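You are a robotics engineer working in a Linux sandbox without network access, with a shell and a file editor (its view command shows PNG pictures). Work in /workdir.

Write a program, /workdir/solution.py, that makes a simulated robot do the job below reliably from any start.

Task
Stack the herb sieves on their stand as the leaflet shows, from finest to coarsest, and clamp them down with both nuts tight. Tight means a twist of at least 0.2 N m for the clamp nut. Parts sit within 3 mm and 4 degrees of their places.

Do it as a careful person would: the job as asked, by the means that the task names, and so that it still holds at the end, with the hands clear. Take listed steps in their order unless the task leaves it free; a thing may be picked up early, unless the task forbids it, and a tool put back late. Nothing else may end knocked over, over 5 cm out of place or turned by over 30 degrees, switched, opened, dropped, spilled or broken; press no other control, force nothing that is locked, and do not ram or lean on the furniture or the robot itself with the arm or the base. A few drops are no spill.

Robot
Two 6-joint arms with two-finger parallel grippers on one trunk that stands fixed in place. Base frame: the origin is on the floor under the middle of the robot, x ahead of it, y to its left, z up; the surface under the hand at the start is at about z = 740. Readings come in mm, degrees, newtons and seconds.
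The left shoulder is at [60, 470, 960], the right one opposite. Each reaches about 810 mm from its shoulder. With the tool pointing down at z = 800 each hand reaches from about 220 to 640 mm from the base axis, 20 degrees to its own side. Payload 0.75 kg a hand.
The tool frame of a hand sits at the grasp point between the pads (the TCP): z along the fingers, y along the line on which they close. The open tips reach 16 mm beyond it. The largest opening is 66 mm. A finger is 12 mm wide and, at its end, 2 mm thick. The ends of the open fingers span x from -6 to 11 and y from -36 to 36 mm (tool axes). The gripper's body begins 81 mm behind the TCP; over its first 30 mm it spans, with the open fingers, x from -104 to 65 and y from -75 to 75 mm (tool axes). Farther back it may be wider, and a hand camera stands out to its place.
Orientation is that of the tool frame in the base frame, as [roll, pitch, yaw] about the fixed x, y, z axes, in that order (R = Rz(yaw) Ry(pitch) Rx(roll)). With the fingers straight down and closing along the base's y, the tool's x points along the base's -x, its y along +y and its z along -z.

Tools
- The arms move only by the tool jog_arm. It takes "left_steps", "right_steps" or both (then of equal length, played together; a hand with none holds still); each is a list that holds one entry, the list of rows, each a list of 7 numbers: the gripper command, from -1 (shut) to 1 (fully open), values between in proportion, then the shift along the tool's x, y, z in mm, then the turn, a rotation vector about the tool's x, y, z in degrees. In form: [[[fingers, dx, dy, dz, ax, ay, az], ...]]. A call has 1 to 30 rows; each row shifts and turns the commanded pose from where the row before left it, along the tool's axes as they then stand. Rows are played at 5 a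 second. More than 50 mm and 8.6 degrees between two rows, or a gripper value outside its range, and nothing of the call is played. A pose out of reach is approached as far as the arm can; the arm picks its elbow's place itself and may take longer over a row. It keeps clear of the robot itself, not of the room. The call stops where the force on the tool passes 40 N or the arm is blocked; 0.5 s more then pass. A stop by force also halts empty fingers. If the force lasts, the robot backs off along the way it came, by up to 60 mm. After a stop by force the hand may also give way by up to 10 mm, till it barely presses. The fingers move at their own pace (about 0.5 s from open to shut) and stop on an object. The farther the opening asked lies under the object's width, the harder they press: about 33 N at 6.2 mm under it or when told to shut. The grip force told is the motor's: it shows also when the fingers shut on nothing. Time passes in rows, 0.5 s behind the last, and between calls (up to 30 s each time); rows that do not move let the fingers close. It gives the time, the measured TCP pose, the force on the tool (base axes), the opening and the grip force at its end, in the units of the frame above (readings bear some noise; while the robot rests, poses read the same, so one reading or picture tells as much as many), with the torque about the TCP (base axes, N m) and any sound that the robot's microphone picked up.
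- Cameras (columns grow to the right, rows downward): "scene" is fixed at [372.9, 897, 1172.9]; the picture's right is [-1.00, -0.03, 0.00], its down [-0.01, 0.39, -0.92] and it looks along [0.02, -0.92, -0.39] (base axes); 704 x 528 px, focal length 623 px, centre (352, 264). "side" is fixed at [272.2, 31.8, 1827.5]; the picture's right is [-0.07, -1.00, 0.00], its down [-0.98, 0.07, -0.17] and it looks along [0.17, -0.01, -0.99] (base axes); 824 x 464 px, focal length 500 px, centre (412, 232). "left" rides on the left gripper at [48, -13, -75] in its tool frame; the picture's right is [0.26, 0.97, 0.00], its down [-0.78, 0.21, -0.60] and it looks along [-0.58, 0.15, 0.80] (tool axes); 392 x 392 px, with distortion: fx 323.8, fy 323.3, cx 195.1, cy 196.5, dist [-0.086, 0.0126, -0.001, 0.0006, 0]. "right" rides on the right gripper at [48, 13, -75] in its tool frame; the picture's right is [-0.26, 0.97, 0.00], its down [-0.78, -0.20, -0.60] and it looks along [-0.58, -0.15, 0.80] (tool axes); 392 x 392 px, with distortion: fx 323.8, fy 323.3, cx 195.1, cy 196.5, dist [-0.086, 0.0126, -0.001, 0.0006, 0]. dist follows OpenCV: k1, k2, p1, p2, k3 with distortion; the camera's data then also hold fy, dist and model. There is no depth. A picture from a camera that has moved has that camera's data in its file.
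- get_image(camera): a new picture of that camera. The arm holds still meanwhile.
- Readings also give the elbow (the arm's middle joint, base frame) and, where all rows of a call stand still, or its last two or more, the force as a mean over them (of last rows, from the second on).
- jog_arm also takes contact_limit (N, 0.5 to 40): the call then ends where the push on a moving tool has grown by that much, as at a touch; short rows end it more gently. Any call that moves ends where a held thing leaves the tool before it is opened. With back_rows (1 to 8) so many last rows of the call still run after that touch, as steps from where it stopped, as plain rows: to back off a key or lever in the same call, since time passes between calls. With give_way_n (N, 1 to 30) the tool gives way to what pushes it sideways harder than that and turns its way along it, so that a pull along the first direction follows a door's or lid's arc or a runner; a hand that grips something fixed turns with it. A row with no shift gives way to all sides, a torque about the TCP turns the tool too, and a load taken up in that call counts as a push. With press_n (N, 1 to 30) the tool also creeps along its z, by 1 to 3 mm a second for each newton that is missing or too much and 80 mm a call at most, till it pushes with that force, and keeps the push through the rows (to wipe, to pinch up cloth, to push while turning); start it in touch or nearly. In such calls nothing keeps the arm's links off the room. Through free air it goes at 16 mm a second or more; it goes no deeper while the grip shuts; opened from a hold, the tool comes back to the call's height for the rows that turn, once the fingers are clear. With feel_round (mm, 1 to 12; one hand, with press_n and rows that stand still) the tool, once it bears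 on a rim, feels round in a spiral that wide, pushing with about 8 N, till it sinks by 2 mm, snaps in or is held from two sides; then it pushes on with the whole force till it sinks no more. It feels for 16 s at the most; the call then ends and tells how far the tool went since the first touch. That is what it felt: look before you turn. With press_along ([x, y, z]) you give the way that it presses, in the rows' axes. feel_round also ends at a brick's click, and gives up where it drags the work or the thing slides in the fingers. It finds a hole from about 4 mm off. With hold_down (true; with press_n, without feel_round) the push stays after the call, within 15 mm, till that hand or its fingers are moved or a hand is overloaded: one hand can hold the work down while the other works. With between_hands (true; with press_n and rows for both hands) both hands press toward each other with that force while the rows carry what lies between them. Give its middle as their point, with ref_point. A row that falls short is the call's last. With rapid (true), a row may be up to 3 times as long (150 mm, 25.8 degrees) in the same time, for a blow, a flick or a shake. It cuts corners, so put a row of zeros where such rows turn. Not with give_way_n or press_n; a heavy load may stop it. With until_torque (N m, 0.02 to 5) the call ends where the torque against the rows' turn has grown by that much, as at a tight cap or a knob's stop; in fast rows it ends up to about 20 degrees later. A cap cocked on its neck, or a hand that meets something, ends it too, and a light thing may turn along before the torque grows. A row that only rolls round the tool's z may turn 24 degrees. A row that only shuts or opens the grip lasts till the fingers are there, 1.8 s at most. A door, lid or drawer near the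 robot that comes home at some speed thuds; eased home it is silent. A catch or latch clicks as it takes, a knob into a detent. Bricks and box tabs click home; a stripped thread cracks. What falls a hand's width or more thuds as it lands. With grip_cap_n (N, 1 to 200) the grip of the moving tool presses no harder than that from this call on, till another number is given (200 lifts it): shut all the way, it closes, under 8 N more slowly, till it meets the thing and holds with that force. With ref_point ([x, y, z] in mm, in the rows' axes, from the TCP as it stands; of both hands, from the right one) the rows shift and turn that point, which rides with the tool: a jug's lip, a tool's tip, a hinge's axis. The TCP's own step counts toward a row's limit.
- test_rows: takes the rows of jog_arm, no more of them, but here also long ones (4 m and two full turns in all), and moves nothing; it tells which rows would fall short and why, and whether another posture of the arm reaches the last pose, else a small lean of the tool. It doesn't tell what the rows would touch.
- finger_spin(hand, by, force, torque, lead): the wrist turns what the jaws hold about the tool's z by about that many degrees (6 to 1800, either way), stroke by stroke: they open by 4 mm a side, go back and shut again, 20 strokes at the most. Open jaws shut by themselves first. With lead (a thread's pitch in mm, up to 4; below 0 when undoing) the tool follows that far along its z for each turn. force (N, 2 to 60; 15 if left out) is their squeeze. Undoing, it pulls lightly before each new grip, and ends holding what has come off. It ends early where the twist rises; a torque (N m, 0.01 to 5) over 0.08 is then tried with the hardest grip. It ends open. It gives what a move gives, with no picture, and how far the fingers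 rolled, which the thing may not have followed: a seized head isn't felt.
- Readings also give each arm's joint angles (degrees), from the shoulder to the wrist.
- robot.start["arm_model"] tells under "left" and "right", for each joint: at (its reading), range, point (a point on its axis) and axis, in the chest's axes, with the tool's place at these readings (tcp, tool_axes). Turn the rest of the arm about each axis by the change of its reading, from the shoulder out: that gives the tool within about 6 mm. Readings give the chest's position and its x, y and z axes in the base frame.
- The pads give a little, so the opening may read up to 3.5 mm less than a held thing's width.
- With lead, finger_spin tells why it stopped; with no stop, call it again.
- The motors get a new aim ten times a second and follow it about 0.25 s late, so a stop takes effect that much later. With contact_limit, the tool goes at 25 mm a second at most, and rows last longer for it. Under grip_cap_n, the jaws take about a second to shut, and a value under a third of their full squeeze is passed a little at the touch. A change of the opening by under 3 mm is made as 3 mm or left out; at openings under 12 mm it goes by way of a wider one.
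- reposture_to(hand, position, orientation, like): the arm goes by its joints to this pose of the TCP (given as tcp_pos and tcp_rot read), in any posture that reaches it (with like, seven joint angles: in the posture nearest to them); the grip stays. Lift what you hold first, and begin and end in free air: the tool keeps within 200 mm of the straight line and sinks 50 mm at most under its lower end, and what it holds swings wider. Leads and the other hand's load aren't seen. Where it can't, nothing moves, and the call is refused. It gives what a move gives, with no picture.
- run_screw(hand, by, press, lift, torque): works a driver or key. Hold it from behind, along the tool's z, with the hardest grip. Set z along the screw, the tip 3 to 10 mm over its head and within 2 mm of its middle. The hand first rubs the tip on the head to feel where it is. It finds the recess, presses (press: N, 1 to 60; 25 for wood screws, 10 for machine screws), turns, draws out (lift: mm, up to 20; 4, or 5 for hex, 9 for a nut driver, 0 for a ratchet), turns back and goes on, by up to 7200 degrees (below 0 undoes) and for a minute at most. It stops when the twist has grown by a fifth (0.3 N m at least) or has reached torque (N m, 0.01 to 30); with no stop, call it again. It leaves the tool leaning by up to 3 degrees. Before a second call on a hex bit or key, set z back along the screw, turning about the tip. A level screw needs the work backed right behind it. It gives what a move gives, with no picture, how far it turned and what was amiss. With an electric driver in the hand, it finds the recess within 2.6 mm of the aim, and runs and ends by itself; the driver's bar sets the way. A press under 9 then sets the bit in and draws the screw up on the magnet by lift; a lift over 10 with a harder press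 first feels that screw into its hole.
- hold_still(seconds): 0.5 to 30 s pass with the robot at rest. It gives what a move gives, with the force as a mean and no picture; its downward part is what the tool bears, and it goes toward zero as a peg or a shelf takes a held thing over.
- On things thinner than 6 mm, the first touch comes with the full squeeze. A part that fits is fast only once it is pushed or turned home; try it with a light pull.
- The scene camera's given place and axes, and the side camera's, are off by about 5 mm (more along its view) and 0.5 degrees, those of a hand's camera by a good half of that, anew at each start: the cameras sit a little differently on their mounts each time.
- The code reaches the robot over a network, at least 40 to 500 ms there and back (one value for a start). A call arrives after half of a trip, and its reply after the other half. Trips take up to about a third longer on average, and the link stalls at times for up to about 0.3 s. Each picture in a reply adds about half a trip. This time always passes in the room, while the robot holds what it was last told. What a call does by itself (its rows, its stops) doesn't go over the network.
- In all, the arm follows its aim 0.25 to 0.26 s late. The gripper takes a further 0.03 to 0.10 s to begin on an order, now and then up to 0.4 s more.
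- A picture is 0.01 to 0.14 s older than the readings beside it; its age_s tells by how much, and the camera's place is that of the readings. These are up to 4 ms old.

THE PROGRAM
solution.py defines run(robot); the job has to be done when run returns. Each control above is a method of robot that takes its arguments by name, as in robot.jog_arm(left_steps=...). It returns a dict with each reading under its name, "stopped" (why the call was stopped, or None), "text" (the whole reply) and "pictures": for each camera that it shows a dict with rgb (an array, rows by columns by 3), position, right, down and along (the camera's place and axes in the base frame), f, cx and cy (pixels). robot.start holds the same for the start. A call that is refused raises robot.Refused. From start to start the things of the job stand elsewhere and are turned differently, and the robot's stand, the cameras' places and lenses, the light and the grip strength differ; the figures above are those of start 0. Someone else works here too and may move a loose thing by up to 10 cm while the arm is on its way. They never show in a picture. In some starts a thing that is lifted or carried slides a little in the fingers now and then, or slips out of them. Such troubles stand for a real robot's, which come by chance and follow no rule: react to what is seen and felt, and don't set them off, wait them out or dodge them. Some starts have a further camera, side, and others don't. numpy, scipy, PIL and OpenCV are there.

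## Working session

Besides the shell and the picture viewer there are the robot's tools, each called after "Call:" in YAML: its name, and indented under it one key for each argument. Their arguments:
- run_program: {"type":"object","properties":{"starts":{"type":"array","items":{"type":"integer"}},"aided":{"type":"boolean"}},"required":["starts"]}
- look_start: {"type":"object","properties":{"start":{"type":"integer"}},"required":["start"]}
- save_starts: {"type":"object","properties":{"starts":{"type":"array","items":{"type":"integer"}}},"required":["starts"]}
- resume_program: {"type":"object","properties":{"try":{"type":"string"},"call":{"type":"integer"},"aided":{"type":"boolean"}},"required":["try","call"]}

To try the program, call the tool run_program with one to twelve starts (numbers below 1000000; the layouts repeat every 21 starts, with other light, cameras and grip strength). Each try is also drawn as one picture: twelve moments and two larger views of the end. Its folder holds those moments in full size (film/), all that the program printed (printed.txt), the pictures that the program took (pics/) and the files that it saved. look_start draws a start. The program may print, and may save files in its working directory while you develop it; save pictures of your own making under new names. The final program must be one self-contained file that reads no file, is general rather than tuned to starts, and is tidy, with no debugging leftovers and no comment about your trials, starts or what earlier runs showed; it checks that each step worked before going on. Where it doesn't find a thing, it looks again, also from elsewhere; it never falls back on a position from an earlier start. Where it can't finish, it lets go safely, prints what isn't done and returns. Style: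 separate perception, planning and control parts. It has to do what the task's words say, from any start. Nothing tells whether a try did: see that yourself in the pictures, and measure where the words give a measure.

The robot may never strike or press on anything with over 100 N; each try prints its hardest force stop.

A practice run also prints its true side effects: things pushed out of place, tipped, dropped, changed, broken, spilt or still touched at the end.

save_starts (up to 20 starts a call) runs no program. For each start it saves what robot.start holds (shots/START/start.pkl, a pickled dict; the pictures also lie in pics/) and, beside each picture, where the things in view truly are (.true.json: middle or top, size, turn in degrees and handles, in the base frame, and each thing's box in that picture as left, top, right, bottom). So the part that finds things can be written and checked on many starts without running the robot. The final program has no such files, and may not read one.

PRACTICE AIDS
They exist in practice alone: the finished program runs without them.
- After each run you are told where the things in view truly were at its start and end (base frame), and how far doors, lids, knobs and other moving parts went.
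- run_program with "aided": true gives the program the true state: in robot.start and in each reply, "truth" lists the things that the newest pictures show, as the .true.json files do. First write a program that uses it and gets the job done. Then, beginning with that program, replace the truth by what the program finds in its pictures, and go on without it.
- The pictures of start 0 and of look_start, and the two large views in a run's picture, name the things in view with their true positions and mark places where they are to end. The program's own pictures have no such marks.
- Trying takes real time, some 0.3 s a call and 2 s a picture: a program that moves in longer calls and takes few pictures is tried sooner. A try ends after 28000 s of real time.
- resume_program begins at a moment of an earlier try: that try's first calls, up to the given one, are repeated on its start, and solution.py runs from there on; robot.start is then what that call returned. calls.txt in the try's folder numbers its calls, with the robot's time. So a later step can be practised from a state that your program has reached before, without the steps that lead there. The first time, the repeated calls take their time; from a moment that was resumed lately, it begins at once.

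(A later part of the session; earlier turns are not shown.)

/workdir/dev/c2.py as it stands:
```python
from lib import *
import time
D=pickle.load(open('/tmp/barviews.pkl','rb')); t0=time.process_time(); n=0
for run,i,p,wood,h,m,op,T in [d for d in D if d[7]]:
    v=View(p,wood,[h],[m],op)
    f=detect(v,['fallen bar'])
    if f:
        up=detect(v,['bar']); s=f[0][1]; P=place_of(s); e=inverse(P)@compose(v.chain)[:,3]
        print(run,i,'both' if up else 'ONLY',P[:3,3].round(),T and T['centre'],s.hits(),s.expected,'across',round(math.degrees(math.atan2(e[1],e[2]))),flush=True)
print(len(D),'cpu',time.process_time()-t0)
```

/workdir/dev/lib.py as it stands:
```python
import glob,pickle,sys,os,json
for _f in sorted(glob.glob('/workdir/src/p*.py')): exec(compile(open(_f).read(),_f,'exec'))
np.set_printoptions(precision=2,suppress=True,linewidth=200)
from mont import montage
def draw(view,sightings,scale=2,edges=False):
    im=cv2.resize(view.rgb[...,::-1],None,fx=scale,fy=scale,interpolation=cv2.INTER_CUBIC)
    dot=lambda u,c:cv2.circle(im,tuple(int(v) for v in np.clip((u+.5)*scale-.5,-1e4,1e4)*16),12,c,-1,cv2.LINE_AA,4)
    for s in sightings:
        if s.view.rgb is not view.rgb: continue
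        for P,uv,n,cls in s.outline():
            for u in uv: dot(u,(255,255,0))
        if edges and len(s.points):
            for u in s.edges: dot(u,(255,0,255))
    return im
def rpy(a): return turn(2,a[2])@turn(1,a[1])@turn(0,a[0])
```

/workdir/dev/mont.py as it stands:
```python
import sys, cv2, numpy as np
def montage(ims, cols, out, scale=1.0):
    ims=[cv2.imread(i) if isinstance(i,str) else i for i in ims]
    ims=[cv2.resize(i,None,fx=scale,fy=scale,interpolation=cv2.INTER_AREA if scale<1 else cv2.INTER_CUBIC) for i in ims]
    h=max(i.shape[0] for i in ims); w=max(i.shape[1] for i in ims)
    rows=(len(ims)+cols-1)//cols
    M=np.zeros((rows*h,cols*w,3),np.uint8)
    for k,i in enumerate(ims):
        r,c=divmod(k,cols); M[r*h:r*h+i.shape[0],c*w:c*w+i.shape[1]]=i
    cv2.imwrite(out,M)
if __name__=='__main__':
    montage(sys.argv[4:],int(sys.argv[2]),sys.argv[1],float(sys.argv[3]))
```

```bash
cd /workdir; ps aux | grep python | head; cp -r src src_v8; dev/final.sh; python3 -m py_compile solution.py; cat src/p0_head.py; cat src/p4_job.py
```

```text
agent    13312  0.0  0.0   4320  2656 ?        S    01:15   0:00 grep python
"""Stack the herb sieves on their stand, finest first, and clamp them with the bar and both nuts.

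The file has four parts: perception (finds things and calibrates the arms with the hand cameras),
planning (grips and collision-free paths), control (moves the soft arms) and the job itself.
Lengths are in mm and angles in degrees. Poses are 4x4 matrices in the base frame.
"""
import collections
import contextlib
import copy
import heapq
import itertools
import math

import cv2
import numpy as np
from scipy import ndimage

# ---------------------------------------------------------------------------------------------
# The things of the job. A part's frame is at the middle of its underside, z up, x along it.
# ---------------------------------------------------------------------------------------------

TABLE = 740.0
SIEVES = ("green", "red", "blue", "yellow", "purple", "orange")  # 0.5, 1, 2, 4, 6 and 8 mm mesh
STACK_ORDER, CLAMP = ("pan",) + SIEVES + ("lid",), ("bar", "nut")
KINDS = STACK_ORDER + CLAMP + ("stand",)
RING_RADIUS, RING_BORE, RING_HEIGHT, RIM_BEVEL = 39.0, 36.5, 26.0, 0.7  # the pan and the sieves
SKIRT_RADIUS, SKIRT_HEIGHT, SKIRT_BEVEL = 34.6, 7.0, 1.2
LID_EDGE, LID_TOP, KNOB_RADIUS, KNOB_TOP = 9.4, 10.0, 10.3, 27.0
BAR_LENGTH, BAR_WIDTH, BEAM_BOTTOM, BAR_TOP, BAR_BORE, FOOT_OFFSET = 160.0, 24.0, 21.0, 31.4, 4.8, 25.0
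BEAMS = {  # width, bottom and top of the beam: with the bar on its feet, and on its side with its feet along y
    "bar": (BAR_WIDTH, BEAM_BOTTOM, BAR_TOP), "fallen bar": (BAR_TOP - BEAM_BOTTOM, 0.0, BAR_WIDTH)}
NUT_RADIUS, NUT_HEIGHT, NUT_BORE, KNURL_BOTTOM, KNURL_TOP, COLLAR_RADIUS = 12.8, 18.0, 4.1, 6.0, 16.8, 8.0
PLATE_LENGTH, PLATE_WIDTH, PLATE_BOTTOM, PLATE_TOP = 162.7, 108.4, 6.0, 17.8
SEAT_RADIUS, SEAT_TOP = 40.5, 26.0
ROD_OFFSET, ROD_RADIUS, ROD_TOP = 64.0, 4.0, 214.0
LEVELS = {kind: (RING_HEIGHT - SKIRT_HEIGHT) * (count + 1) for count, kind in enumerate(STACK_ORDER)}  # over the table
LEVELS["bar"] = LEVELS["lid"] + LID_TOP
LEVELS["nut"] = 200.0  # where it meets the thread
NUT_DOWN, THREAD_PITCH = 192.4, 1.25  # where it meets the bar

# The robot
SHOULDER = np.array([60.0, 470.0, 0.0])  # the left one, from the chest
UPPER_ARM, FOREARM, HAND, ELBOW_SET = 305.9, 300.0, 199.7, 11.3
FINGER_TIP, PAD_MIDDLE, WIDE_OPEN = 16.0, 2.5, 66.0

# ---------------------------------------------------------------------------------------------
# Geometry
# ---------------------------------------------------------------------------------------------


def pose(rotation=np.eye(3), place=(0, 0, 0)):
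    matrix = np.eye(4)
    matrix[:3, :3], matrix[:3, 3] = rotation, place
    return matrix


def shift(x=0.0, y=0.0, z=0.0):
    return pose(place=(x, y, z))


def turn(axis, angle):
    """Rotation about the x, y or z axis (0, 1, 2)."""
    c, s = math.cos(math.radians(angle)), math.sin(math.radians(angle))
    i, j = (axis + 1) % 3, (axis + 2) % 3
    matrix = np.eye(4)
    matrix[i, i], matrix[i, j], matrix[j, i], matrix[j, j] = c, -s, s, c
    return matrix


def nudge(step):
    """The pose that a shift and a rotation vector make."""
    return pose(cv2.Rodrigues(np.radians(np.asarray(step[3:], float)))[0], step[:3])


def rotation_vector(matrix):
    axis = np.array([matrix[2, 1] - matrix[1, 2], matrix[0, 2] - matrix[2, 0], matrix[1, 0] - matrix[0, 1]]) / 2
    sine = np.linalg.norm(axis)
    return axis * math.degrees(math.atan2(sine, (np.trace(matrix[:3, :3]) - 1) / 2)) / max(sine, 1e-12)


def inverse(matrix):
    return pose(matrix[:3, :3].T, -matrix[:3, :3].T @ matrix[:3, 3])


def transform(matrix, points):
    return np.asarray(points, float) @ matrix[:3, :3].T + matrix[:3, 3]


def difference(start, goal):
    """The shift and the rotation vector from one pose to another, in base axes."""
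    return np.r_[goal[:3, 3] - start[:3, 3], rotation_vector(goal @ inverse(start))]


def between(start, goal, share):
    """The pose a share of the straight way from one pose to another."""
    step = difference(start, goal) * share
    return pose((nudge(step) @ start)[:3, :3], start[:3, 3] + step[:3])


def within(error, tolerances):
    return np.linalg.norm(error[:2] / tolerances[:2]) < 1 and (np.abs(error) < tolerances).all()


def standing(x, y, z=TABLE, yaw=0.0):
    return shift(x, y, z) @ turn(2, yaw)


def yaw_of(matrix):
    return math.degrees(math.atan2(matrix[1, 0], matrix[0, 0]))


def lean_of(matrix):
    return math.degrees(math.acos(min(1.0, matrix[2, 2])))


def bearing(vector):
    return math.degrees(math.atan2(vector[1], vector[0]))


def wrap(angle, period=360.0):
    return (angle + period / 2) % period - period / 2


def unit(vectors):
    return vectors / (np.linalg.norm(vectors, axis=-1, keepdims=True) + 1e-12)


def ramp(value, zero, one):
    return np.clip((value - zero) / (one - zero), 0, 1)


class Failure(Exception):
    """A step did not work."""


class NoWay(Failure):
    """An arm has no way to get to a pose, and has stayed where it was."""


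# ---------------------------------------------------------------------------------------------
# The job: looking
# ---------------------------------------------------------------------------------------------

SURVEY = [  # left-hand poses (place, heading, tilt) that look over the table from well above the rods
    ((300, 250, 1080), 0, -10), ((300, 130, 1060), -30, -10), ((400, 200, 1060), -30, 20), ((480, 170, 1030), 60, 10),
    ((420, 330, 1070), 0, 15), ((520, 420, 1020), -70, 20), ((420, 440, 1060), 15, -5), ((300, 470, 1080), 20, -10)]
CLOSE_LOOKS = [  # choices of tilts and swings
    ((0, 10), (-60, -45)), ((35, 45), (30, 45)), ((0, 10), (45, 60)), ((35, 45), (-45, -30)), ((20, 30), (-15, 0, 15))]
FURTHER_LOOKS = [(330, 80), (330, 260), (330, 440), (560, 440), (560, 260), (560, 80)]  # spots on the table's left half
REST = ((290, 400, 1020), 0, 10)
SLIDE = (2.5, 0.7, 2.5, 2, 6, 2)  # how a part may sit off its place in the fingers
SLIPS = [(along, 0, out, 0, swung, 0)  # and where to look for it if it has slid farther
         for swung in (0, 9, -9, 20, -20) for out in (0, 5) for along in ((0,) if swung else (0, 3, -3))]
ALIGNED = {  # how exactly a part must hover over its seat (shift and turn)
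    "ring": (0.6, 0.6, 1.2, 1.0, 1.0, 6.0), "bar": (0.4, 0.4, 1.2, 0.8, 0.8, 0.3), "nut": (0.4, 0.4, 1.2, 1.2, 1.2, 10.0)}
HOME = {"ring": 4.5, "bar": 2.4, "nut": 4.0}  # from this height over its seat a part that is let go sinks in by itself
PRESENT = {"pan": 0.72, "lid": 0.72, "bar": 0.66, "nut": 0.52}  # other edges can make up less of a grey part's outline
NUT_OPENING, STROKE = 50.0, 300.0
TIGHT = 0.34  # N m as the wrist reads it, of which its own friction makes some 0.05
TIGHT_ENOUGH = (0.3, 0.26)  # where the pads slip before that, at the first and at the last grip
DRAG, LADEN_DRAG = 9.0, 22.0  # N that it takes to slide the stand
TRIES = 8


def mirrored(arm, place, heading, tilt):
    side = arm.model.side
    return tool_pose((place[0], place[1] * side, place[2]), heading * side, tilt)


def above(matrix, height):
    return shift(z=height) @ matrix


def highest(kind, place):
    """How high the edge, or the hole, that is least far in stands in a part's pose."""
    if kind == "bar":
        return place[2, 3] + ROD_OFFSET * abs(place[2, 0])
    return place[2, 3] + (NUT_RADIUS if kind == "nut" else RING_RADIUS) * math.sin(math.radians(lean_of(place)))


def sits_right(kind, seat, place):
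    return apart(seat, place) < 3.5 and lean_of(place) < 3 and highest(kind, place) < seat[2, 3] + (2.5 if kind == "bar" else 4)


@contextlib.contextmanager
def on_trial(thing, move):
    """Counts a failure against the move's arm and grip, so that the next plan rather takes others."""
    try:
        yield
    except Failure:
        thing.failed[move.arm.name, move.grip.tilt, move.grip.side] += 1
        raise


class Job:
    def __init__(self, robot):
        self.rig, self.world = Rig(robot), World()
        self.arms = self.rig.arms
        self.held = {arm: None for arm in self.arms}
        self.home, self.station = None, None  # where the stand was found, and where it is wanted for the work

    def space(self, arm):
        """The room that an arm has to travel in."""
        other = self.rig.other(arm)
        thing, grip = self.held[arm] or (None, None)
        others = other.balls(self.held[other] and self.held[other][1].load())
        return Space(self.world, arm.model, others, max(arm.opening, 3), grip and grip.load(), None, thing)

    def work_space(self, arm, touching=()):
        """The room that an arm has to put down what it holds. The other arm can get out of the way."""
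        thing, grip = self.held[arm]
        return Space(self.world, arm.model, None, grip.opening, grip.load(), touching, thing)

    def gaze_space(self, arm, others=None):
        """The room that an arm has to look from, with its fingers wide open."""
        return Space(self.world, arm.model, self.rig.other(arm).balls() if others is None else others, WIDE_OPEN)

    def travel(self, arm, tool):
        """Goes to a tool pose by a clear way. The other arm makes room if it has to, and is free to."""
        goal, other = arm.model.solve(tool), self.rig.other(arm)
        if goal is None:
            raise NoWay(f"the {arm.name} arm cannot reach far enough")
        way = None
        if gap_between(other.balls(), np.vstack(arm.model.balls(goal, WIDE_OPEN))) > 30:
            way = self.space(arm).route(arm.joints(), goal)
        if way is None and (self.held[other] or other.asked_opening != SHUT):
            self.rest(other)
        self.follow(arm, way or self.space(arm).route(arm.joints(), goal))

    def follow(self, arm, way):
        if way is None:
            raise NoWay(f"there is no clear way for the {arm.name} arm")
        for joints in way:
            self.rig.move({arm: [joints]}, FAST * (0.7 if self.held[arm] else 1))

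    def rest(self, arm):
        self.follow(arm, self.space(arm).route(arm.joints(), arm.model.solve(mirrored(arm, *REST))))

    def look_from(self, arm, tool):
        """Takes an empty hand, wide open, to a pose to look from. Tells whether there was such a pose, and a way to it."""
        if tool is None:
            return False
        if arm.asked_opening != WIDE_OPEN:
            self.rig.set_fingers([arm], WIDE_OPEN)
        try:
            self.travel(arm, tool)
        except NoWay:
            return False
        return True

    def survey(self):
        """Looks over the table with both hands, finds the things and calibrates the arms on them."""
        if self.world.things:
            self.clear_hands()
        taken = {arm: [] for arm in self.arms}
        for look in SURVEY:
            self.rig.move({arm: [arm.model.solve(mirrored(arm, *look))] for arm in self.arms})
            for arm in self.arms:
                taken[arm].append(self.rig.picture(arm))
        views, fingers, slacks = [], [], []
        for arm in self.arms:
            arm.wood = wood_colour([self.rig.view(arm, picture) for picture in taken[arm]])
            views += [self.rig.view(arm, picture) for picture in taken[arm]]
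            fingers.append(sight_fingers(views[-len(SURVEY):]))
            slacks += arm.model.slacks() + fingers[-1].chain[-1:]
        calibrate(views, slacks, fingers, SIEVES, calibrated=False)
        for closer in (True, False):
            found = calibrate(views, slacks, fingers, KINDS, calibrated=True)
            self.world.things = [Thing(kind, place) for kind, place, _ in found]
            self.world.map_table(views)
            if closer:
                views += [view for arm in self.arms for view in self.close_views(arm)]
        doubtful = [thing for thing, (_, _, lead) in zip(self.world.things, found) if lead < 3]
        missing = collections.Counter([*KINDS, "nut"]) - collections.Counter(kind for kind, _, _ in found)
        for thing in doubtful + [Thing(kind, standing(OPEN_GROUND, 0)) for kind in missing.elements()]:
            note("doubt", thing.kind, thing.place[:2, 3])
            self.search(thing)
            self.world.things += [thing] * (thing not in doubtful)
            self.world.map_table(views)

    def close_views(self, arm):
        """Views of the nearest things from low down and from all sides, in postures like those of the work."""
        things = [thing for thing in self.world.things if thing.kind in SIEVES + ("stand",)]
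        things.sort(key=lambda thing: np.linalg.norm(thing.place[:3, 3] - [450, 150 * arm.model.side, TABLE]))
        views = []
        for tilts, swings in CLOSE_LOOKS:
            for thing in things[len(views) % 3:][:4]:
                if self.look_from(arm, plan_gaze(self.gaze_space(arm), thing.place[:3, 3] + [0, 0, 20], 210, tilts, swings)):
                    views.append(self.rig.view(arm))
                    break
        self.rest(arm)
        return views

    def confirm(self, arm, thing):
        """Whether a thing close under the hand is still in its place, which is then known more exactly."""
        slack = Slack(3, 3, 0.7, 0.3, 0.3, 2 * (thing.kind in OBLONG))
        sighting = Sighting(self.rig.view(arm), DETAILS[thing.kind], [thing.place, slack])
        home_in([sighting], [slack], 16)
        report("confirm", thing.kind, [sighting], place_of(sighting))
        if not shown_well(sighting, share=0.7 if thing.kind == "bar" else 0.45):  # half of its outline fits a fallen bar too
            return False
        thing.place = level(place_of(sighting)) if thing.on_table() else place_of(sighting)
        return True

    def spot(self, arm, thing):
        """Looks for a thing anywhere on the table from where the hand is, and notes its place."""
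        if thing.kind == "stand" and self.world.stack():
            place = find_stack(self.rig.view(arm), self.seats())
            if place is not None:
                self.world.place_stand(place @ turn(2, 180 * round((yaw_of(thing.place) - yaw_of(place)) / 180)))
            return place is not None
        twins = [other for other in self.world.things if other is not thing and other.kind == thing.kind]
        seen = [(kind, sighting) for kind, sighting in detect(self.rig.view(arm), BEAMS if thing.kind in BEAMS else [thing.kind])
                if all(apart(place_of(sighting), twin.place) > 20 for twin in twins)]
        if len({kind for kind, _ in seen}) != 1:  # from halfway above, the bar looks the same on its feet as on its side
            return False
        thing.kind, best = max(seen, key=lambda pair: pair[1].hits())
        thing.place = level(place_of(best))
< truncated lines 322-589 >
...st or thing.seat is not None or thing.kind != "bar":
                return
            self.grasp(arm, thing, grip, tool)

    def make_handy(self, thing, later):
        """Takes a thing to another spot on the table, if it is in the way or will be much easier to mount from there."""
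        for _ in range(3):
            move = plan_relay(self.world, later, self.arms, thing)
            if move is None:
                return
            note("carry", thing.kind, move.arm.name, move.grip.tilt, move.drop[:2, 3])
            self.check_clear(move.arm, move.drop)
            self.take(thing, move)
            with on_trial(thing, move):
                self.set_down(move.arm, move.drop @ inverse(move.grip.tool))

    def mount(self, thing):
        """Puts one part into its seat on the stand."""
        if thing.seat is not None:
            return
        self.make_handy(thing, self.world)
        move = plan_mounting(self.world, self.arms, thing)
        if move.cost == math.inf:
            raise Failure(f"no hand can bring the {thing.kind} to its place")
        note(thing.kind, move.arm.name, move.grip.tilt, move.grip.side)
        arm, watcher = move.arm, self.rig.other(move.arm)
        self.take(thing, move)
        way = [arm.model.solve(tool) for tool in move.waypoints()]
        seat = self.world.one("stand").place @ thing.aim
        if thing.kind == "bar":  # only from along the bar does it show whether both holes are over their rods
            self.post_watcher(watcher, transform(seat, (0, 0, ENTRIES["bar"] + 12)), move.balls(), (-20, -10, 0))
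        else:
            self.post_watcher(watcher, transform(seat, (0, 0, 12)), move.balls())
        self.sight_stand([watcher])
        self.travel(arm, move.waypoints()[-1])
        self.check_grip(arm)
        with on_trial(thing, move):
            self.rig.move({arm: way[-2::-1]}, STEADY)
            self.seat_held(arm)
            self.rig.move({arm: way[1:]}, STEADY)
            if thing.seat is None:
                raise Failure(f"the {thing.kind} does not sit right")

    def stack_part(self, kind):
        self.mount(self.world.one(kind))

    # -----------------------------------------------------------------------------------------
    # The job: moving the stand
    # -----------------------------------------------------------------------------------------

    @contextlib.contextmanager
    def rods_held(self, grips):
        """Keeps each of these hands shut on its own rod. Grips are tool poses in the stand's frame."""
        stand = self.world.one("stand")
        self.rig.set_fingers(list(grips), ROD_OPENING)
        for arm, grip in grips.items():
            self.travel(arm, off(stand.place @ grip, ROD_WAY))
        self.sight_stand(list(grips))
        try:
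            for arm, grip in grips.items():
                self.rig.slide(arm, stand.place @ grip, SLOW)
                self.rig.settle(arm, stand.place @ grip, np.eye(4), (1.0, 1.0, 2, 1.5, 1.5, 1.5), 4)
            self.rig.set_fingers(list(grips), SHUT)
            if not all(ROD_RADIUS < arm.opening < 3 * ROD_RADIUS for arm in grips):
                raise Failure("a hand missed its rod")
            yield
        finally:
            self.rig.ease(grips)
            self.rig.set_fingers(list(grips), ROD_OPENING)
            self.rig.move({arm: arm.line(off(arm.tool(), ROD_WAY)) for arm in grips}, SLOW)

    def draw(self, place):
        """Slides the stand, whose rods both hands hold, to a place. It counts as lost till it is seen again."""
        stand = self.world.one("stand")
        grips = {arm: inverse(stand.place) @ arm.tool() for arm in self.arms}
        pull = unit(place[:3, 3] - stand.place[:3, 3]) * (LADEN_DRAG if self.world.stack() else DRAG) / 2
        paths = {arm: [arm.pulling(joints, pull) for joints in arm.line(above(place, 2) @ grips[arm])] for arm in self.arms}
        self.home, stand.lost = stand.place if self.home is None else self.home, True
        try:
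            self.rig.move(paths, SLOW, free=False)
        finally:
            self.world.place_stand(stand_between(grips, stand.place))
        note("  draw", difference(stand.place, place), [arm.opening for arm in self.arms])

    def haul(self, goal, near):
        """Draws the stand over the table with a hand on each rod, till it is about so near to a goal (mm)."""
        for leeway in (1, 1, 1.25, 1.5, 1.75):
            if within(difference(self.world.one("stand").place, goal), np.array((1, 1, 1, 1, 1, 0.6)) * near * leeway):
                return
            place, grips = plan_haul(self.world, self.arms, goal)
            note("haul", place[:2, 3], [(int(g[2, 3]), round(lean_of(g @ TOOL_DOWN))) for g in grips.values()])
            with self.rods_held(grips):
                self.draw(place)
            self.sight_stand(self.arms)
        raise Failure("the stand does not follow the hands")

    def nuts(self):
        """For each arm the nut that goes onto the rod on its side."""
        nuts = sorted((thing for thing in self.world.things if thing.kind == "nut"), key=lambda nut: -nut.place[1, 3])
        rods = {arm: own_rod(arm, self.world.one("stand").place) for arm in self.arms}
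        if nuts[0].aim is None:
            for rod, nut in zip(rods.values(), nuts):
                nut.aim = above(rod, LEVELS["nut"])
        return {arm: min(nuts, key=lambda nut: apart(nut.aim, rod)) for arm, rod in rods.items()}

    def bring_near(self):
        """Clears the way and draws the stand to where the hands reach over its rods."""
        stand = self.world.one("stand")
        station = standing(*STATION, yaw=90 * np.sign(stand.place[1, 0]))
        self.world.keep_clear = [Thing("stand", place) for place in track(stand.place, station)]
        self.nuts()
        for thing in sorted(self.world.loose(), key=lambda thing: -len(thing.posts())):
            if thing.kind in CLAMP or in_the_way(self.world, thing) or apart(thing.place, station) < PLATE_LENGTH:
                self.make_handy(thing, self.world.with_stand_at(station, thing))
                if in_the_way(self.world, thing):
                    raise Failure(f"the {thing.kind} cannot be moved out of the way")
        for arm in self.arms:
            self.check_clear(arm, between(station, stand.place, 0.25) @ own_rod(arm, station))
        self.haul(station, 8)
        self.world.keep_clear, self.station = [], station

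    def put_back(self):
        self.station = None
        if self.home is not None:
            self.haul(self.home, 20)

    # -----------------------------------------------------------------------------------------
    # The job: the nuts
    # -----------------------------------------------------------------------------------------

    def mount_nut(self, arm):
        self.mount(self.nuts()[arm])

    def grip_nut(self, arm, nut, spin, centre):
        """Turns the open hand back to a spin of its wrist and shuts it on a nut. Gives the level at which the nut shows."""
        self.rig.set_fingers([arm], NUT_OPENING)
        self.rig.roll(arm, spin - arm.read_joints[5], 23)
        seen = self.sight_part(nut, nut.seat, [arm, self.rig.other(arm)], Slack(0.3, 0.3, 2, 0.5, 0.5, 0))
        if not seen:
            raise Failure("a nut does not show on its rod")
        tool = over_nut(seen.place(), yaw_of(arm.tool() @ TOOL_DOWN), centre) @ inverse(compose(seen.views[0].hand)) @ arm.tool()
        if np.linalg.norm(difference(arm.tool(), tool)) > 4:
            self.rig.slide(arm, tool, SLOW)
        self.rig.settle(arm, tool, np.eye(4), (0.5, 0.5, 0.8, 1, 1, 10), 5)
        self.rig.set_fingers([arm], SHUT)
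        if abs(arm.opening - 2 * NUT_RADIUS) > 3:
            raise Failure("a hand missed its nut")
        return seen.on_stand()[2, 3]

    def run_down(self, arm, nut):
        """Spins a nut down its thread in long strokes, till it is about to meet the bar."""
        for _ in range(14):
            if nut.seat[2, 3] < NUT_DOWN + 0.1:
                return
            height = max(nut.seat[2, 3], self.grip_nut(arm, nut, -STROKE / 2, 0.0) - 3.5)
            start = arm.read_joints[5]
            twist = self.rig.roll(arm, min(STROKE, (height - NUT_DOWN) / THREAD_PITCH * 360), 20, until_torque=0.22)
            height -= (arm.read_joints[5] - start) / 360 * THREAD_PITCH
            note("  run", round(height, 1), twist)
            nut.seat[2, 3] = NUT_DOWN if twist is None and height < NUT_DOWN + 2 else height
        raise Failure("a nut does not run down its thread")

    def tighten(self, arm, nut):
        """Turns a nut on in small steps, till the wrist feels enough twist. Takes a new grip where the pads slip."""
        felt = []
        for enough in np.linspace(*TIGHT_ENOUGH, 10):
            if self.grip_nut(arm, nut, -60, PAD_MIDDLE) > NUT_DOWN + 6:
                nut.seat[2, 3] += 4
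                raise Failure("a nut is not down on the bar")
            start, twists = arm.tool() @ shift(PAD_MIDDLE), [0.0]
            while arm.read_joints[5] < 120 and len(twists) < 20 and apart(arm.tool() @ shift(PAD_MIDDLE), start) < 2.5:
                twist = self.rig.roll(arm, 20 if twists[-1] < 0.13 else 10 if twists[-1] < 0.22 else 5, 6, PAD_MIDDLE)
                note("  twist", twist, arm.opening, apart(arm.tool() @ shift(PAD_MIDDLE), start))
                if twist is None or twist < max(twists) - 0.12:
                    break
                twists.append(twist)
                if np.mean(twists[-2:]) >= TIGHT:
                    return
            felt += twists
            if sum(twist >= enough for twist in felt) >= 4:
                return
        raise Failure("a nut does not come tight")

    def screw(self, arm, tight):
        """Runs a nut down, and tightens it if asked, while the other hand holds the stand still."""
        nut, other = self.nuts()[arm], self.rig.other(arm)
        grip = plan_rod_grip(self.world, other, [self.world.one("stand").place])
        if grip is None:
            raise Failure("no hand can hold the stand still")
        with self.rods_held({other: grip}):
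            self.rig.set_fingers([arm], NUT_OPENING)
            self.travel(arm, above(over_nut(nut.place, bearing(nut.place[:3, 3] - arm.model.shoulder()) + STROKE / 2), 30))
            try:
                self.run_down(arm, nut)
                if tight:
                    self.tighten(arm, nut)
            finally:
                self.rig.set_fingers([arm], NUT_OPENING)
                self.rig.slide(arm, above(arm.tool(), 40))

    # -----------------------------------------------------------------------------------------
    # The job: its steps, and going on after a mishap
    # -----------------------------------------------------------------------------------------

    def inspect(self):
        """Looks whether every part is still in its seat."""
        self.watch_stack(LEVELS["orange"])
        seen = self.sight_stand(self.arms)
        note("end", [difference(seat, seen.on_stand(index)).round(1).tolist() for index, (_, seat) in enumerate(self.seats())])
        if not all(sits_right(kind, seat, seen.on_stand(index)) for index, (kind, seat) in enumerate(self.seats())):
            raise Failure("the stack does not look right")

    def clear_hands(self):
        for arm in self.arms:
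            self.rest(arm)

    def steps(self):
        """The job's steps, each as its name, what does it and that one's arguments."""
        left, right = self.arms
        return [("find the parts", self.survey), ("draw the stand near", self.bring_near),
                *((f"stack the {kind}" + " sieve" * (kind in SIEVES), self.stack_part, kind) for kind in STACK_ORDER),
                ("fit the bar", self.stack_part, "bar"),
                ("fit the left nut", self.mount_nut, left), ("fit the right nut", self.mount_nut, right),
                ("run the left nut down", self.screw, left, False),  # before the other is tightened, or the bar would tilt
                ("tighten the right nut", self.screw, right, True), ("tighten the left nut", self.screw, left, True),
                ("put the stand back", self.put_back), ("check the stack", self.inspect),
                ("take the hands away", self.clear_hands)]

    def free_hands(self):
        """Sets down what the hands still hold, and marks as lost what has slipped out of them."""
        for arm in filter(self.held.get, self.arms):
            thing, grip = self.held[arm]
            place, stand = arm.tool() @ inverse(grip.tool), self.world.one("stand").place
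            seat = stand @ thing.aim
            if self.holds(arm):
                clear = TABLE + LIFT
                if apart(place, stand) < ROD_OFFSET + NUT_RADIUS:
                    clear = seat[2, 3] + ENTRIES.get(thing.kind, SKIRT_HEIGHT) + 16
                self.rig.slide(arm, above(arm.tool(), max(0.0, clear - place[2, 3])), SLOW)
                self.put_aside(arm)
            else:
                over_seat = apart(place, seat) < 60 and place[2, 3] > seat[2, 3] - 8
                thing.place, thing.lost, self.held[arm] = seat if over_seat else level(place), True, None
                self.rig.set_fingers([arm], grip.opening)

    def recover(self):
        """Frees both hands, finds again what was lost, rights a fallen bar and fetches the stand if it has been moved."""
        self.free_hands()
        for thing in self.world.things:
            if thing.lost and not thing.on_table():
                self.watch_stack(thing.aim[2, 3] + 12)
                thing.lost = not self.spot_on_stack(thing, self.arms)
            if thing.lost:
                self.search(thing)
                thing.lost = False
            if thing.kind == "fallen bar":
                self.stand_up(thing)
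        if self.station is not None and apart(self.world.one("stand").place, self.station) > 25:
            self.bring_near()

    def persist(self, step, *arguments):
        """Does a step, and after a mishap tidies up and tries it again."""
        for left in range(TRIES, 0, -1):
            try:
                self.recover()
                return step(*arguments)
            except Failure as failure:
                note("  !", failure)
                if left == 1:
                    raise
                print(f"Trying again, because {failure}.")

    def give_up(self):
        for step in (self.free_hands, self.put_back, self.clear_hands):
            with contextlib.suppress(Failure):
                step()


def run(robot):
    job = begin(robot)
    steps = job.steps()
    for count, (_, *step) in enumerate(steps):
        if count < job.done: continue
        try:
            job.persist(*step)
        except Failure as failure:
            job.give_up()
            print(f"Stopped because {failure}. Not done: {', '.join(name for name, *_ in steps[count:])}.")
            return
        job.done = count + 1; checkpoint(job)
    print("The sieves are stacked and clamped.")
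```

```bash
cd /workdir; pkill -f c2.py; sed -n 180,455p src/p4_job.py
```

```text
        return True

    def lookouts(self, arm, place):
        """Poses from which a hand sees a place from several sides, and then all of its own side of the table."""
        for swings in ((-45, -30), (0,), (30, 45)):
            yield plan_gaze(self.gaze_space(arm), place[:3, 3], 340, (0, 15, 30), swings)
        yield from (mirrored(arm, *look) for look in SURVEY)
        for x, y in FURTHER_LOOKS:
            yield plan_gaze(self.gaze_space(arm), np.array([x, y * arm.model.side, TABLE]), 340, (0, 15, 30))

    def search(self, thing):
        """Looks for a thing round its last place, then all over the table."""
        for arm in sorted(self.arms, key=lambda arm: -arm.model.side * thing.place[1, 3]):
            if any(self.look_from(arm, tool) and self.spot(arm, thing) for tool in self.lookouts(arm, thing.place)):
                return
        raise Failure(f"the {thing.kind} is not to be found")

    def check_unmoved(self, thing, leeway):
        """Searches for a thing whose place is in doubt. It is a failure if it is not as it was thought to be."""
        kind, place = thing.kind, thing.place
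        self.search(thing)
        if thing.kind != kind or apart(thing.place, place) > leeway:
            raise Failure(f"the {kind} has moved")

    def check_clear(self, arm, place):
        """Looks at a place on the table that is about to be used, in case someone has moved a thing there."""
        if not self.look_from(arm, plan_gaze(self.gaze_space(arm), level(place)[:3, 3], 340, (0, 15, 30))):
            return
        loose = self.world.loose()
        for kind, sighting in detect(self.rig.view(arm), sorted({thing.kind for thing in loose})):
            gaps = {thing: apart(thing.place, place_of(sighting)) for thing in loose if thing.kind == kind}
            thing = min(gaps, key=gaps.get)
            if 15 < gaps[thing] < 140:
                note("doubt", thing.kind, thing.place[:2, 3], place_of(sighting)[:2, 3])
                self.check_unmoved(thing, 15)

    # -----------------------------------------------------------------------------------------
    # The job: taking and setting down
    # -----------------------------------------------------------------------------------------

    def take(self, thing, move):
        """Grips a thing on the table and lifts it."""
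        arm, grip, planned = move.arm, move.grip, thing.place
        self.rig.set_fingers([arm], grip.opening)
        self.travel(arm, off(move.pick, grip.way_down()[-1]))
        if not self.confirm(arm, thing):
            self.check_unmoved(thing, 6)
            self.rig.set_fingers([arm], grip.opening)
            self.travel(arm, off(move.pick, grip.way_down()[-1]))
        turned_by = wrap(yaw_of(thing.place) - yaw_of(planned), 180) * (thing.kind in BEAMS)
        tool = grip.at(thing.place, yaw_of(move.pick @ inverse(grip.tool)) + turned_by)
        self.rig.slide(arm, above(tool, 22))
        self.rig.settle(arm, above(tool, 22), np.eye(4), (1.5, 1.5, 3, 2, 2, 2), 3)
        self.grasp(arm, thing, grip, tool)
        self.rig.slide(arm, above(tool, LIFT))
        self.check_grip(arm)

    def grasp(self, arm, thing, grip, tool):
        self.rig.slide(arm, tool, SLOW)
        self.rig.settle(arm, tool, np.eye(4), (1.0, 1.0, 1.2, 1.2, 1.2, 1.2), 4)
        self.rig.set_fingers([arm], SHUT)
        self.held[arm] = thing, grip
        self.check_grip(arm)

    def holds(self, arm):
        _, grip = self.held[arm]
        return max(1.0, grip.width - 4) < arm.opening < grip.width + 3

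    def check_grip(self, arm):
        if not self.holds(arm):
            raise Failure(f"the {arm.name} hand does not hold the {self.held[arm][0].kind}")

    def in_hand(self, arm):
        """The held part's pose in the tool's frame, as the hand's own camera sees it."""
        (thing, grip), view, slack = self.held[arm], self.rig.view(arm), Slack(*SLIDE)
        sighting = Sighting(view, DETAILS[thing.kind], view.hand + [slack, inverse(grip.tool)])
        home_in_from(SLIPS, [sighting], [slack])
        report("hand", thing.kind, [sighting], place_of(sighting))
        return compose(sighting.chain[-2:]) if shown_well(sighting, share=0.6, least=15) else inverse(grip.tool)

    def let_go(self, arm, opening):
        self.rig.set_fingers([arm], opening)
        self.held[arm] = None
        self.rig.slide(arm, above(arm.tool(), 22), SLOW)

    def set_down(self, arm, place):
        """Stands the held thing on the table."""
        thing, grip = self.held[arm]
        cost, tool = grip.best(self.work_space(arm), place, UPWARD)
        if cost == math.inf:
            raise Failure(f"the {thing.kind} cannot be set down there")
        self.travel(arm, above(tool, LIFT))
        self.check_grip(arm)
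        thing.place = level(tool @ inverse(grip.tool))
        holding = self.in_hand(arm)
        if arm.model.solve(thing.place @ inverse(holding)) is not None:
            tool = thing.place @ inverse(holding)
        self.rig.slide(arm, above(tool, 8))
        self.rig.settle(arm, above(tool, 8), holding, (3, 3, 1.5, 1.5, 1.5, 5), 3)
        self.rig.slide(arm, above(tool, -1), SLOW, free=False)
        self.let_go(arm, grip.opening)
        self.rig.slide(arm, above(tool, LIFT))

    def put_aside(self, arm):
        """Stands the held thing on the nearest free spot."""
        thing, grip = self.held[arm]
        self.set_down(arm, plan_spot(self.work_space(arm), thing, grip, arm.tool()))

    def stand_up(self, thing):
        """Takes the fallen bar, passes it to the other hand and stands it on its feet."""
        giving, taking = plan_handover(self.world, self.arms, thing)
        giver, taker = giving.arm, taking.arm
        note("handover", giver.name, giving.grip.tilt, giving.drop[:3, 3], taking.grip.tilt, taking.grip.side, taking.cost)
        self.take(thing, giving)
        thing.lost = True  # till it stands again
        reach = self.in_hand(giver) @ giving.grip.tool @ inverse(giving.drop) @ taking.pick  # the taker, from the giver
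        self.rig.set_fingers([taker], taking.grip.opening)
        self.travel(taker, taking.pick @ WITHDRAWN)
        self.follow(giver, self.space(giver).route(giver.joints(), giver.model.solve(giving.drop)))
        self.check_grip(giver)
        leaving = taking
        try:
            self.rig.slide(taker, giver.tool() @ reach @ shift(z=-25))
            self.grasp(taker, thing, taking.grip, giver.tool() @ reach)
            leaving, thing.kind = giving, "bar"
        finally:
            self.rig.set_fingers([leaving.arm], leaving.grip.opening)
            self.held[leaving.arm] = None
            self.rig.slide(leaving.arm, leaving.arm.tool() @ WITHDRAWN, SLOW)
        self.put_aside(taker)
        thing.lost = False

    # -----------------------------------------------------------------------------------------
    # The job: stacking
    # -----------------------------------------------------------------------------------------

    def post_watcher(self, watcher, target, others, swings=range(-40, 41, 10)):
        """Brings a free hand to where it sees a target from the side, clear of the balls that the other arm will fill."""
        for distance in (190, 220, 260, 320):
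            if self.look_from(watcher, plan_gaze(self.gaze_space(watcher, others), target, distance, (30, 38), swings)):
                return
        raise Failure("there is no place from which to watch the stack")

    def seats(self, without=None):
        return [(thing.kind, thing.seat) for thing in self.world.stack() if thing is not without]

    def watch_stack(self, height):
        """Brings both hands to where they see the stack at a height over the table."""
        target = transform(self.world.one("stand").place, (0, 0, height))
        for arm in self.arms:
            other_hand = np.array([(*(target + [-back, -90 * arm.model.side, back]), 70) for back in (100, 200)])
            self.post_watcher(arm, target, other_hand)

    def stack_fit(self, arms, without=None):
        """A fit, still to be done, of the stack to new views from these hands."""
        views = [self.rig.view(arm) for arm in arms]
        views = [view.behind(*self.rig.other(arm).finger_hulls()) for arm, view in zip(arms, views)]
        return StackFit(views, self.world.one("stand").place, self.seats(without))

    def sight_stand(self, arms):
        stand, seen = self.world.one("stand"), self.stack_fit(arms)
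        stand.lost = not seen.find()
        report("stand", "stand", seen.sightings, compose(seen.stand))
        if stand.lost:
            raise Failure("the stand is not in its place")
        self.world.place_stand(compose(seen.stand))
        return seen

    def sight_held(self, arm, shapes=DETAILS):
        """Fits the stack and the part held over it to new views from both hands."""
        thing, grip = self.held[arm]
        self.check_grip(arm)
        seen, slack = self.stack_fit([arm, self.rig.other(arm)]), Slack(*SLIDE)
        good = seen.find((thing.kind, shapes[thing.kind], seen.views[0].hand + [slack, inverse(grip.tool)]), slack, SLIPS)
        report("held", thing.kind, seen.sightings, seen.place(), "stand", compose(seen.stand))
        if not good:
            raise Failure(f"the {thing.kind} does not show over the stand")
        self.world.place_stand(compose(seen.stand))
        return seen

    def aim_tool(self, arm, seen, goal):
        """The tool's pose that brings the held part, as it was just seen, to a goal in the stand's frame."""
        return compose(seen.stand) @ goal @ inverse(seen.place()) @ arm.tool()

    def steer(self, arm, seen, goal, tolerances):
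        tool, holding = self.aim_tool(arm, seen, goal), inverse(arm.tool()) @ seen.place()
        if np.linalg.norm(difference(arm.tool(), tool)) > 4:
            self.rig.slide(arm, tool, SLOW)
        self.rig.settle(arm, tool, holding, tolerances)

    def hover(self, arm, goal, tolerances):
        """Steers the held part till the cameras show it at a goal in the stand's frame."""
        seen = self.sight_held(arm)
        for _ in range(3):
            if within(difference(seen.on_stand(), goal), tolerances * 1.6):
                break
            self.steer(arm, seen, goal, tolerances)
            seen = self.sight_held(arm)
        return seen

    def press_in(self, arm, seen, goal, radius, sway=0.0, pivot=(0, 0, 0)):
        """Lowers the held part to a goal in the stand's frame. What goes onto the rods is stirred meanwhile."""
        tool = self.aim_tool(arm, seen, goal)
        if self.held[arm][0].kind in CLAMP:
            self.rig.stir(arm, tool, radius, sway, transform(seen.place(), pivot))
        else:
            self.rig.slide(arm, tool, SLOW / 2, free=False)

    def insert(self, arm, seat):
        """Lowers the held part, which is just over the stack or partly on it, into its seat."""
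        kind = self.held[arm][0].kind
        family = kind if kind in CLAMP else "ring"
        entry, aligned = ENTRIES.get(kind, SKIRT_HEIGHT), np.array(ALIGNED[family])
        seen, depth, swept, trims = self.sight_held(arm), 1.0, True, 0
        for _ in range(11):
            place = seen.on_stand()
            height, yaw = highest(kind, place) - seat[2, 3], yaw_of(place)
            goal = seat @ turn(2, yaw - wrap(yaw, 180) * (kind == "bar"))
            note("  in", round(height, 1), difference(goal, place))
            if kind in STACK_ORDER[1:]:  # it keeps within the ring below, as near to the stand's axis as may be
                goal[:2, 3] = 0.35 * seen.on_stand(1)[:2, 3]
            if height < HOME[family]:
                if family != "ring" or apart(place, seat) < 1.2 + 0.2 * trims or trims == 3:
                    return
                trims += 1
                self.steer(arm, seen, above(goal, 1.5), aligned)
            elif height < entry - 2.5:
                depth -= 0.7
                self.press_in(arm, seen, above(goal, depth), 2.5 if kind == "bar" else 0.5, 1.5 * (kind == "bar"))
            elif kind == "bar" and 2 * (place[2, 3] - seat[2, 3]) - height < entry - 4 and not swept:  # one end is on its rod
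                swept = True
                self.press_in(arm, seen, above(goal, entry - 6), 0.8, 3.5, (-ROD_OFFSET * np.sign(place[2, 0]), 0, 0))
            else:
                self.steer(arm, seen, above(goal, entry + 9), aligned * 3)
                seen, swept = self.hover(arm, above(goal, entry + 3), aligned), False
                self.press_in(arm, seen, above(goal, entry - 7), 2.5, 1.5)
            seen = self.sight_held(arm, NESTED)
        raise Failure(f"the {kind} does not go in")

    def sight_part(self, thing, seat, arms, slack):
        """Fits the stack, with a part that lies near a seat on it, to new views. Gives the fit, or None."""
        seen = self.stack_fit(arms, without=thing)
        good = seen.find((thing.kind, NESTED[thing.kind], seen.stand + [seat, slack]), slack, SLIPS[:1])
        report("seated", thing.kind, seen.sightings, seen.place(), "stand", compose(seen.stand))
        if good:
            self.world.place_stand(compose(seen.stand))
        return seen if good else None

    def spot_on_stack(self, thing, arms):
        """Looks for a part that was let go over its seat. Notes where it lies, and whether it sits right."""
        for loose in (1, 2.5):
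            seen = self.sight_part(thing, thing.aim, arms, Slack(*np.array((2, 2, 2.5, 2.5, 2.5, thing.kind == "bar")) * loose))
            if seen and shown_well(*seen.loose, share=PRESENT.get(thing.kind, 0.3)):
                thing.place = seen.place()
                thing.seat = thing.aim.copy() if sits_right(thing.kind, thing.aim, seen.on_stand()) else None
                return True
        return False

    def seat_held(self, arm):
        """Inserts the held part, lets it go and looks how it sits. A bar that hangs on the rods is taken again."""
        thing, grip = self.held[arm]
        for left in (2, 1, 0):
            self.insert(arm, thing.aim)
            tool = arm.tool()
            self.let_go(arm, grip.opening - 6)
            thing.place = self.world.one("stand").place @ thing.aim
            thing.lost = not self.spot_on_stack(thing, [arm, self.rig.other(arm)])
            if not left or thing.lost or thing.seat is not None or thing.kind != "bar":
                return
            self.grasp(arm, thing, grip, tool)

    def make_handy(self, thing, later):
        """Takes a thing to another spot on the table, if it is in the way or will be much easier to mount from there."""
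        for _ in range(3):
            move = plan_relay(self.world, later, self.arms, thing)
            if move is None:
```

```bash
cd /workdir; grep -nE "note|report\(|checkpoint|begin\(|topple|debug|TODO|start [0-9]" solution.py; awk '{ if (length($0)>130) print FILENAME": "FNR": "length($0) }' solution.py; wc -l solution.py; python3 -m pyflakes solution.py 2>&1 | head; cat dev/dry.py | head -60
```

```text
1895:        """Looks for a thing anywhere on the table from where the hand is, and notes its place."""
2448 solution.py
python3.13: No module named pyflakes
"""Dry run of the job with perception replaced by the truth."""
import sys,os; sys.path.insert(0,'/workdir/dev')
import mock,t4,lib,truth
from lib import *
G=lib.__dict__
def setup(n):
    robot=mock.Mock(n); w,_=t4.true_world(n); job=Job(robot); job.world=w
    for a in job.arms: a.friction.state[:]=[0,.03]; a.wood=np.array([.2,-.4])
    jog=robot.jog_arm; calls=[0,0]
    def j(**k):
        o=jog(**k); calls[0]+=1; calls[1]+=max(len(v[0]) for v in k.values() if isinstance(v,list))
        for a in job.arms:
            if a.asked_opening>0: o[a.name+'_opening']=a.asked_opening
            else: o[a.name+'_opening']=job.held[a][1].width if job.held[a] else job._w
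        return o
    robot.jog_arm=j
    take=job.take
    def take2(thing,move): job._w=move.grip.width; take(thing,move); job._w=8
    job.take=take2; job.confirm=lambda a,t:True; job._w=8
    class V:
        def __init__(s,a): s.hand=[a.tool(),Slack(0,0,0,0,0,0),np.eye(4)]
        def behind(s,*a): return s
    job.rig.view=lambda a,t=None:V(a)
    job.in_hand=lambda a:inverse(job.held[a][1].tool)
    def find(s,loose=None,*a):
        if loose: s.parts.insert(0,loose)
        return True
    StackFit.find=find
    G['detect']=lambda *a:[]; notes=[]; G['report']=G['checkpoint']=lambda *a:None; G['TRIES']=1; G['note']=lambda *a:notes.append(' '.join(map(str,a)))
    for a in job.arms: job.rig.move({a:[a.model.solve(mirrored(a,*SURVEY[-1]))]})
    return job,calls,notes
def go(n,skip):
    job,calls,notes=setup(n); G['begin']=lambda r:job; job.done=1; job.search=lambda t:None; job.give_up=lambda:notes.append('FAIL')
    job.rig.robot.Refused=KeyboardInterrupt
    def roll(arm,angle,*a,**k):
        job._w=25; job.rig.step({arm:[arm.joints()+[0,0,0,0,0,angle]]}); return .4
    job.rig.roll=roll
    rh=job.rods_held
    def rods_held(g): job._w=8; return rh(g)
    job.rods_held=rods_held
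    if skip:
        job.done=9
        for k in STACK_ORDER: job.world.one(k).seat=shift(z=LEVELS[k])
        job.world.place_stand(job.world.one('stand').place)
    G['print']=lambda s:s.startswith('Stop') and notes.append('FAIL '+s[:130])
    run(None); print(n,calls,end=' ')
    print('; '.join(x for x in notes if not x.startswith((' ','rods','end')) and (os.environ.get('A') or x.startswith(('carry','FAIL')) or ' 4' in x or ' 5' in x and 'haul' not in x)))
if __name__=='__main__':
    np.set_printoptions(precision=0,legacy='1.25')
    for n in map(int,sys.argv[2:]): go(n,sys.argv[1]=='end')
```

```bash
cd /workdir; cp solution.py dev/final_v3.txt; cat dev/lib.py | head -20; cd dev; timeout 500 python3 dry.py all 0 5 9; cd ..; cmp solution.py dev/final_v3.txt
```

```text
import glob,pickle,sys,os,json
for _f in sorted(glob.glob('/workdir/src/p*.py')): exec(compile(open(_f).read(),_f,'exec'))
np.set_printoptions(precision=2,suppress=True,linewidth=200)
from mont import montage
def draw(view,sightings,scale=2,edges=False):
    im=cv2.resize(view.rgb[...,::-1],None,fx=scale,fy=scale,interpolation=cv2.INTER_CUBIC)
    dot=lambda u,c:cv2.circle(im,tuple(int(v) for v in np.clip((u+.5)*scale-.5,-1e4,1e4)*16),12,c,-1,cv2.LINE_AA,4)
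    for s in sightings:
        if s.view.rgb is not view.rgb: continue
        for P,uv,n,cls in s.outline():
            for u in uv: dot(u,(255,255,0))
        if edges and len(s.points):
            for u in s.edges: dot(u,(255,0,255))
    return im
def rpy(a): return turn(2,a[2])@turn(1,a[1])@turn(0,a[0])
0 [60, 453] carry bar left 0 [410. 180.]; carry lid right 0 [ 400. -200.]; FAIL; FAIL Stopped because the pan does not sit right. Not done: stack the pan, stack the green sieve, stack the red sieve, stack the blue si
5 [103, 788] carry bar right 41 [ 585. -585.]; carry green right 0 [ 344. -203.]; carry purple left 35 [ 330. -138.]; carry nut left 10 [400. 198.]; FAIL; FAIL Stopped because the pan does not sit right. Not done: stack the pan, stack the green sieve, stack the red sieve, stack the blue si
9 [62, 454] carry green left 0 [373. 163.]; carry nut right 0 [ 400. -200.]; FAIL; FAIL Stopped because the pan does not sit right. Not done: stack the pan, stack the green sieve, stack the red sieve, stack the blue si
```

```bash
cd /workdir; grep -n "loose" src/p1_see.py; grep -n "def shown_well" -A12 src/p1_see.py; sed -i "s/G\['detect'\]=lambda \*a:\[\];/G['detect']=lambda *a:[]; G['shown_well']=lambda *a,**k:True;/" dev/dry.py; cd dev; timeout 500 python3 dry.py all 0 5 9
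```

```text
475:    """The stand and the parts in their seats on it, and maybe one loose part, fitted to some views at once."""
481:        self.sightings, self.loose = [], []
498:    def find(self, loose=None, slack=None, starts=()):
499:        """Does the fit and tells whether everything showed well. The loose part (kind, shape, chain) becomes the first."""
501:        if loose:
502:            self.parts.insert(0, loose)
504:        seek([sighting for view in self.views for sighting in self.layers(view)[bool(loose):]], self.slacks, 12)
505:        if loose:
508:        self.sightings, self.loose = sum(layers, []), [own[0] for own in layers if loose]
510:        if loose and not shown_well(*self.loose, share=0.3 if loose[0] in SIEVES else 0.45):  # a sieve's label hides its colour
621:    loose = (1.0, 0.3, 0.3) if calibrated else (30.0, 4.0, 4.0)
624:        slack = Slack(25, 25, *loose, 8 * (kind in OBLONG))
627:        if looks_real(sighting, kind) and abs(slack.value[2]) < 4 * loose[0]:
466:def shown_well(*sightings, share=0.45, least=25):
467-    return sum(s.hits() for s in sightings) >= max(least, share * sum(s.expected for s in sightings))
468-
469-
470-PLAY = {  # how the parts may sit off their seats
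471-    "ring": (1.2, 1.2, 0.2, 0.15, 0.15, 0), "bar": (0.7, 0.7, 0.7, 1, 1, 0.7), "nut": (0.3, 0.3, 0.5, 0.5, 0.5, 0)}
472-
473-
474-class StackFit:
475-    """The stand and the parts in their seats on it, and maybe one loose part, fitted to some views at once."""
476-
477-    def __init__(self, views, place, seats):
478-        self.views, self.stand = views, [place, Slack(3, 3, 0.7, 0.15, 0.15, 1.5)]
0 [400, 2811] carry bar left 0 [410. 180.]; carry lid right 0 [ 400. -200.]; green left 41 1
5 [439, 3161] carry bar right 41 [ 585. -585.]; carry green right 0 [ 344. -203.]; carry purple left 35 [ 330. -138.]; carry nut left 10 [400. 198.]
9 [405, 2807] carry green left 0 [373. 163.]; carry nut right 0 [ 400. -200.]; purple left 51 1
```

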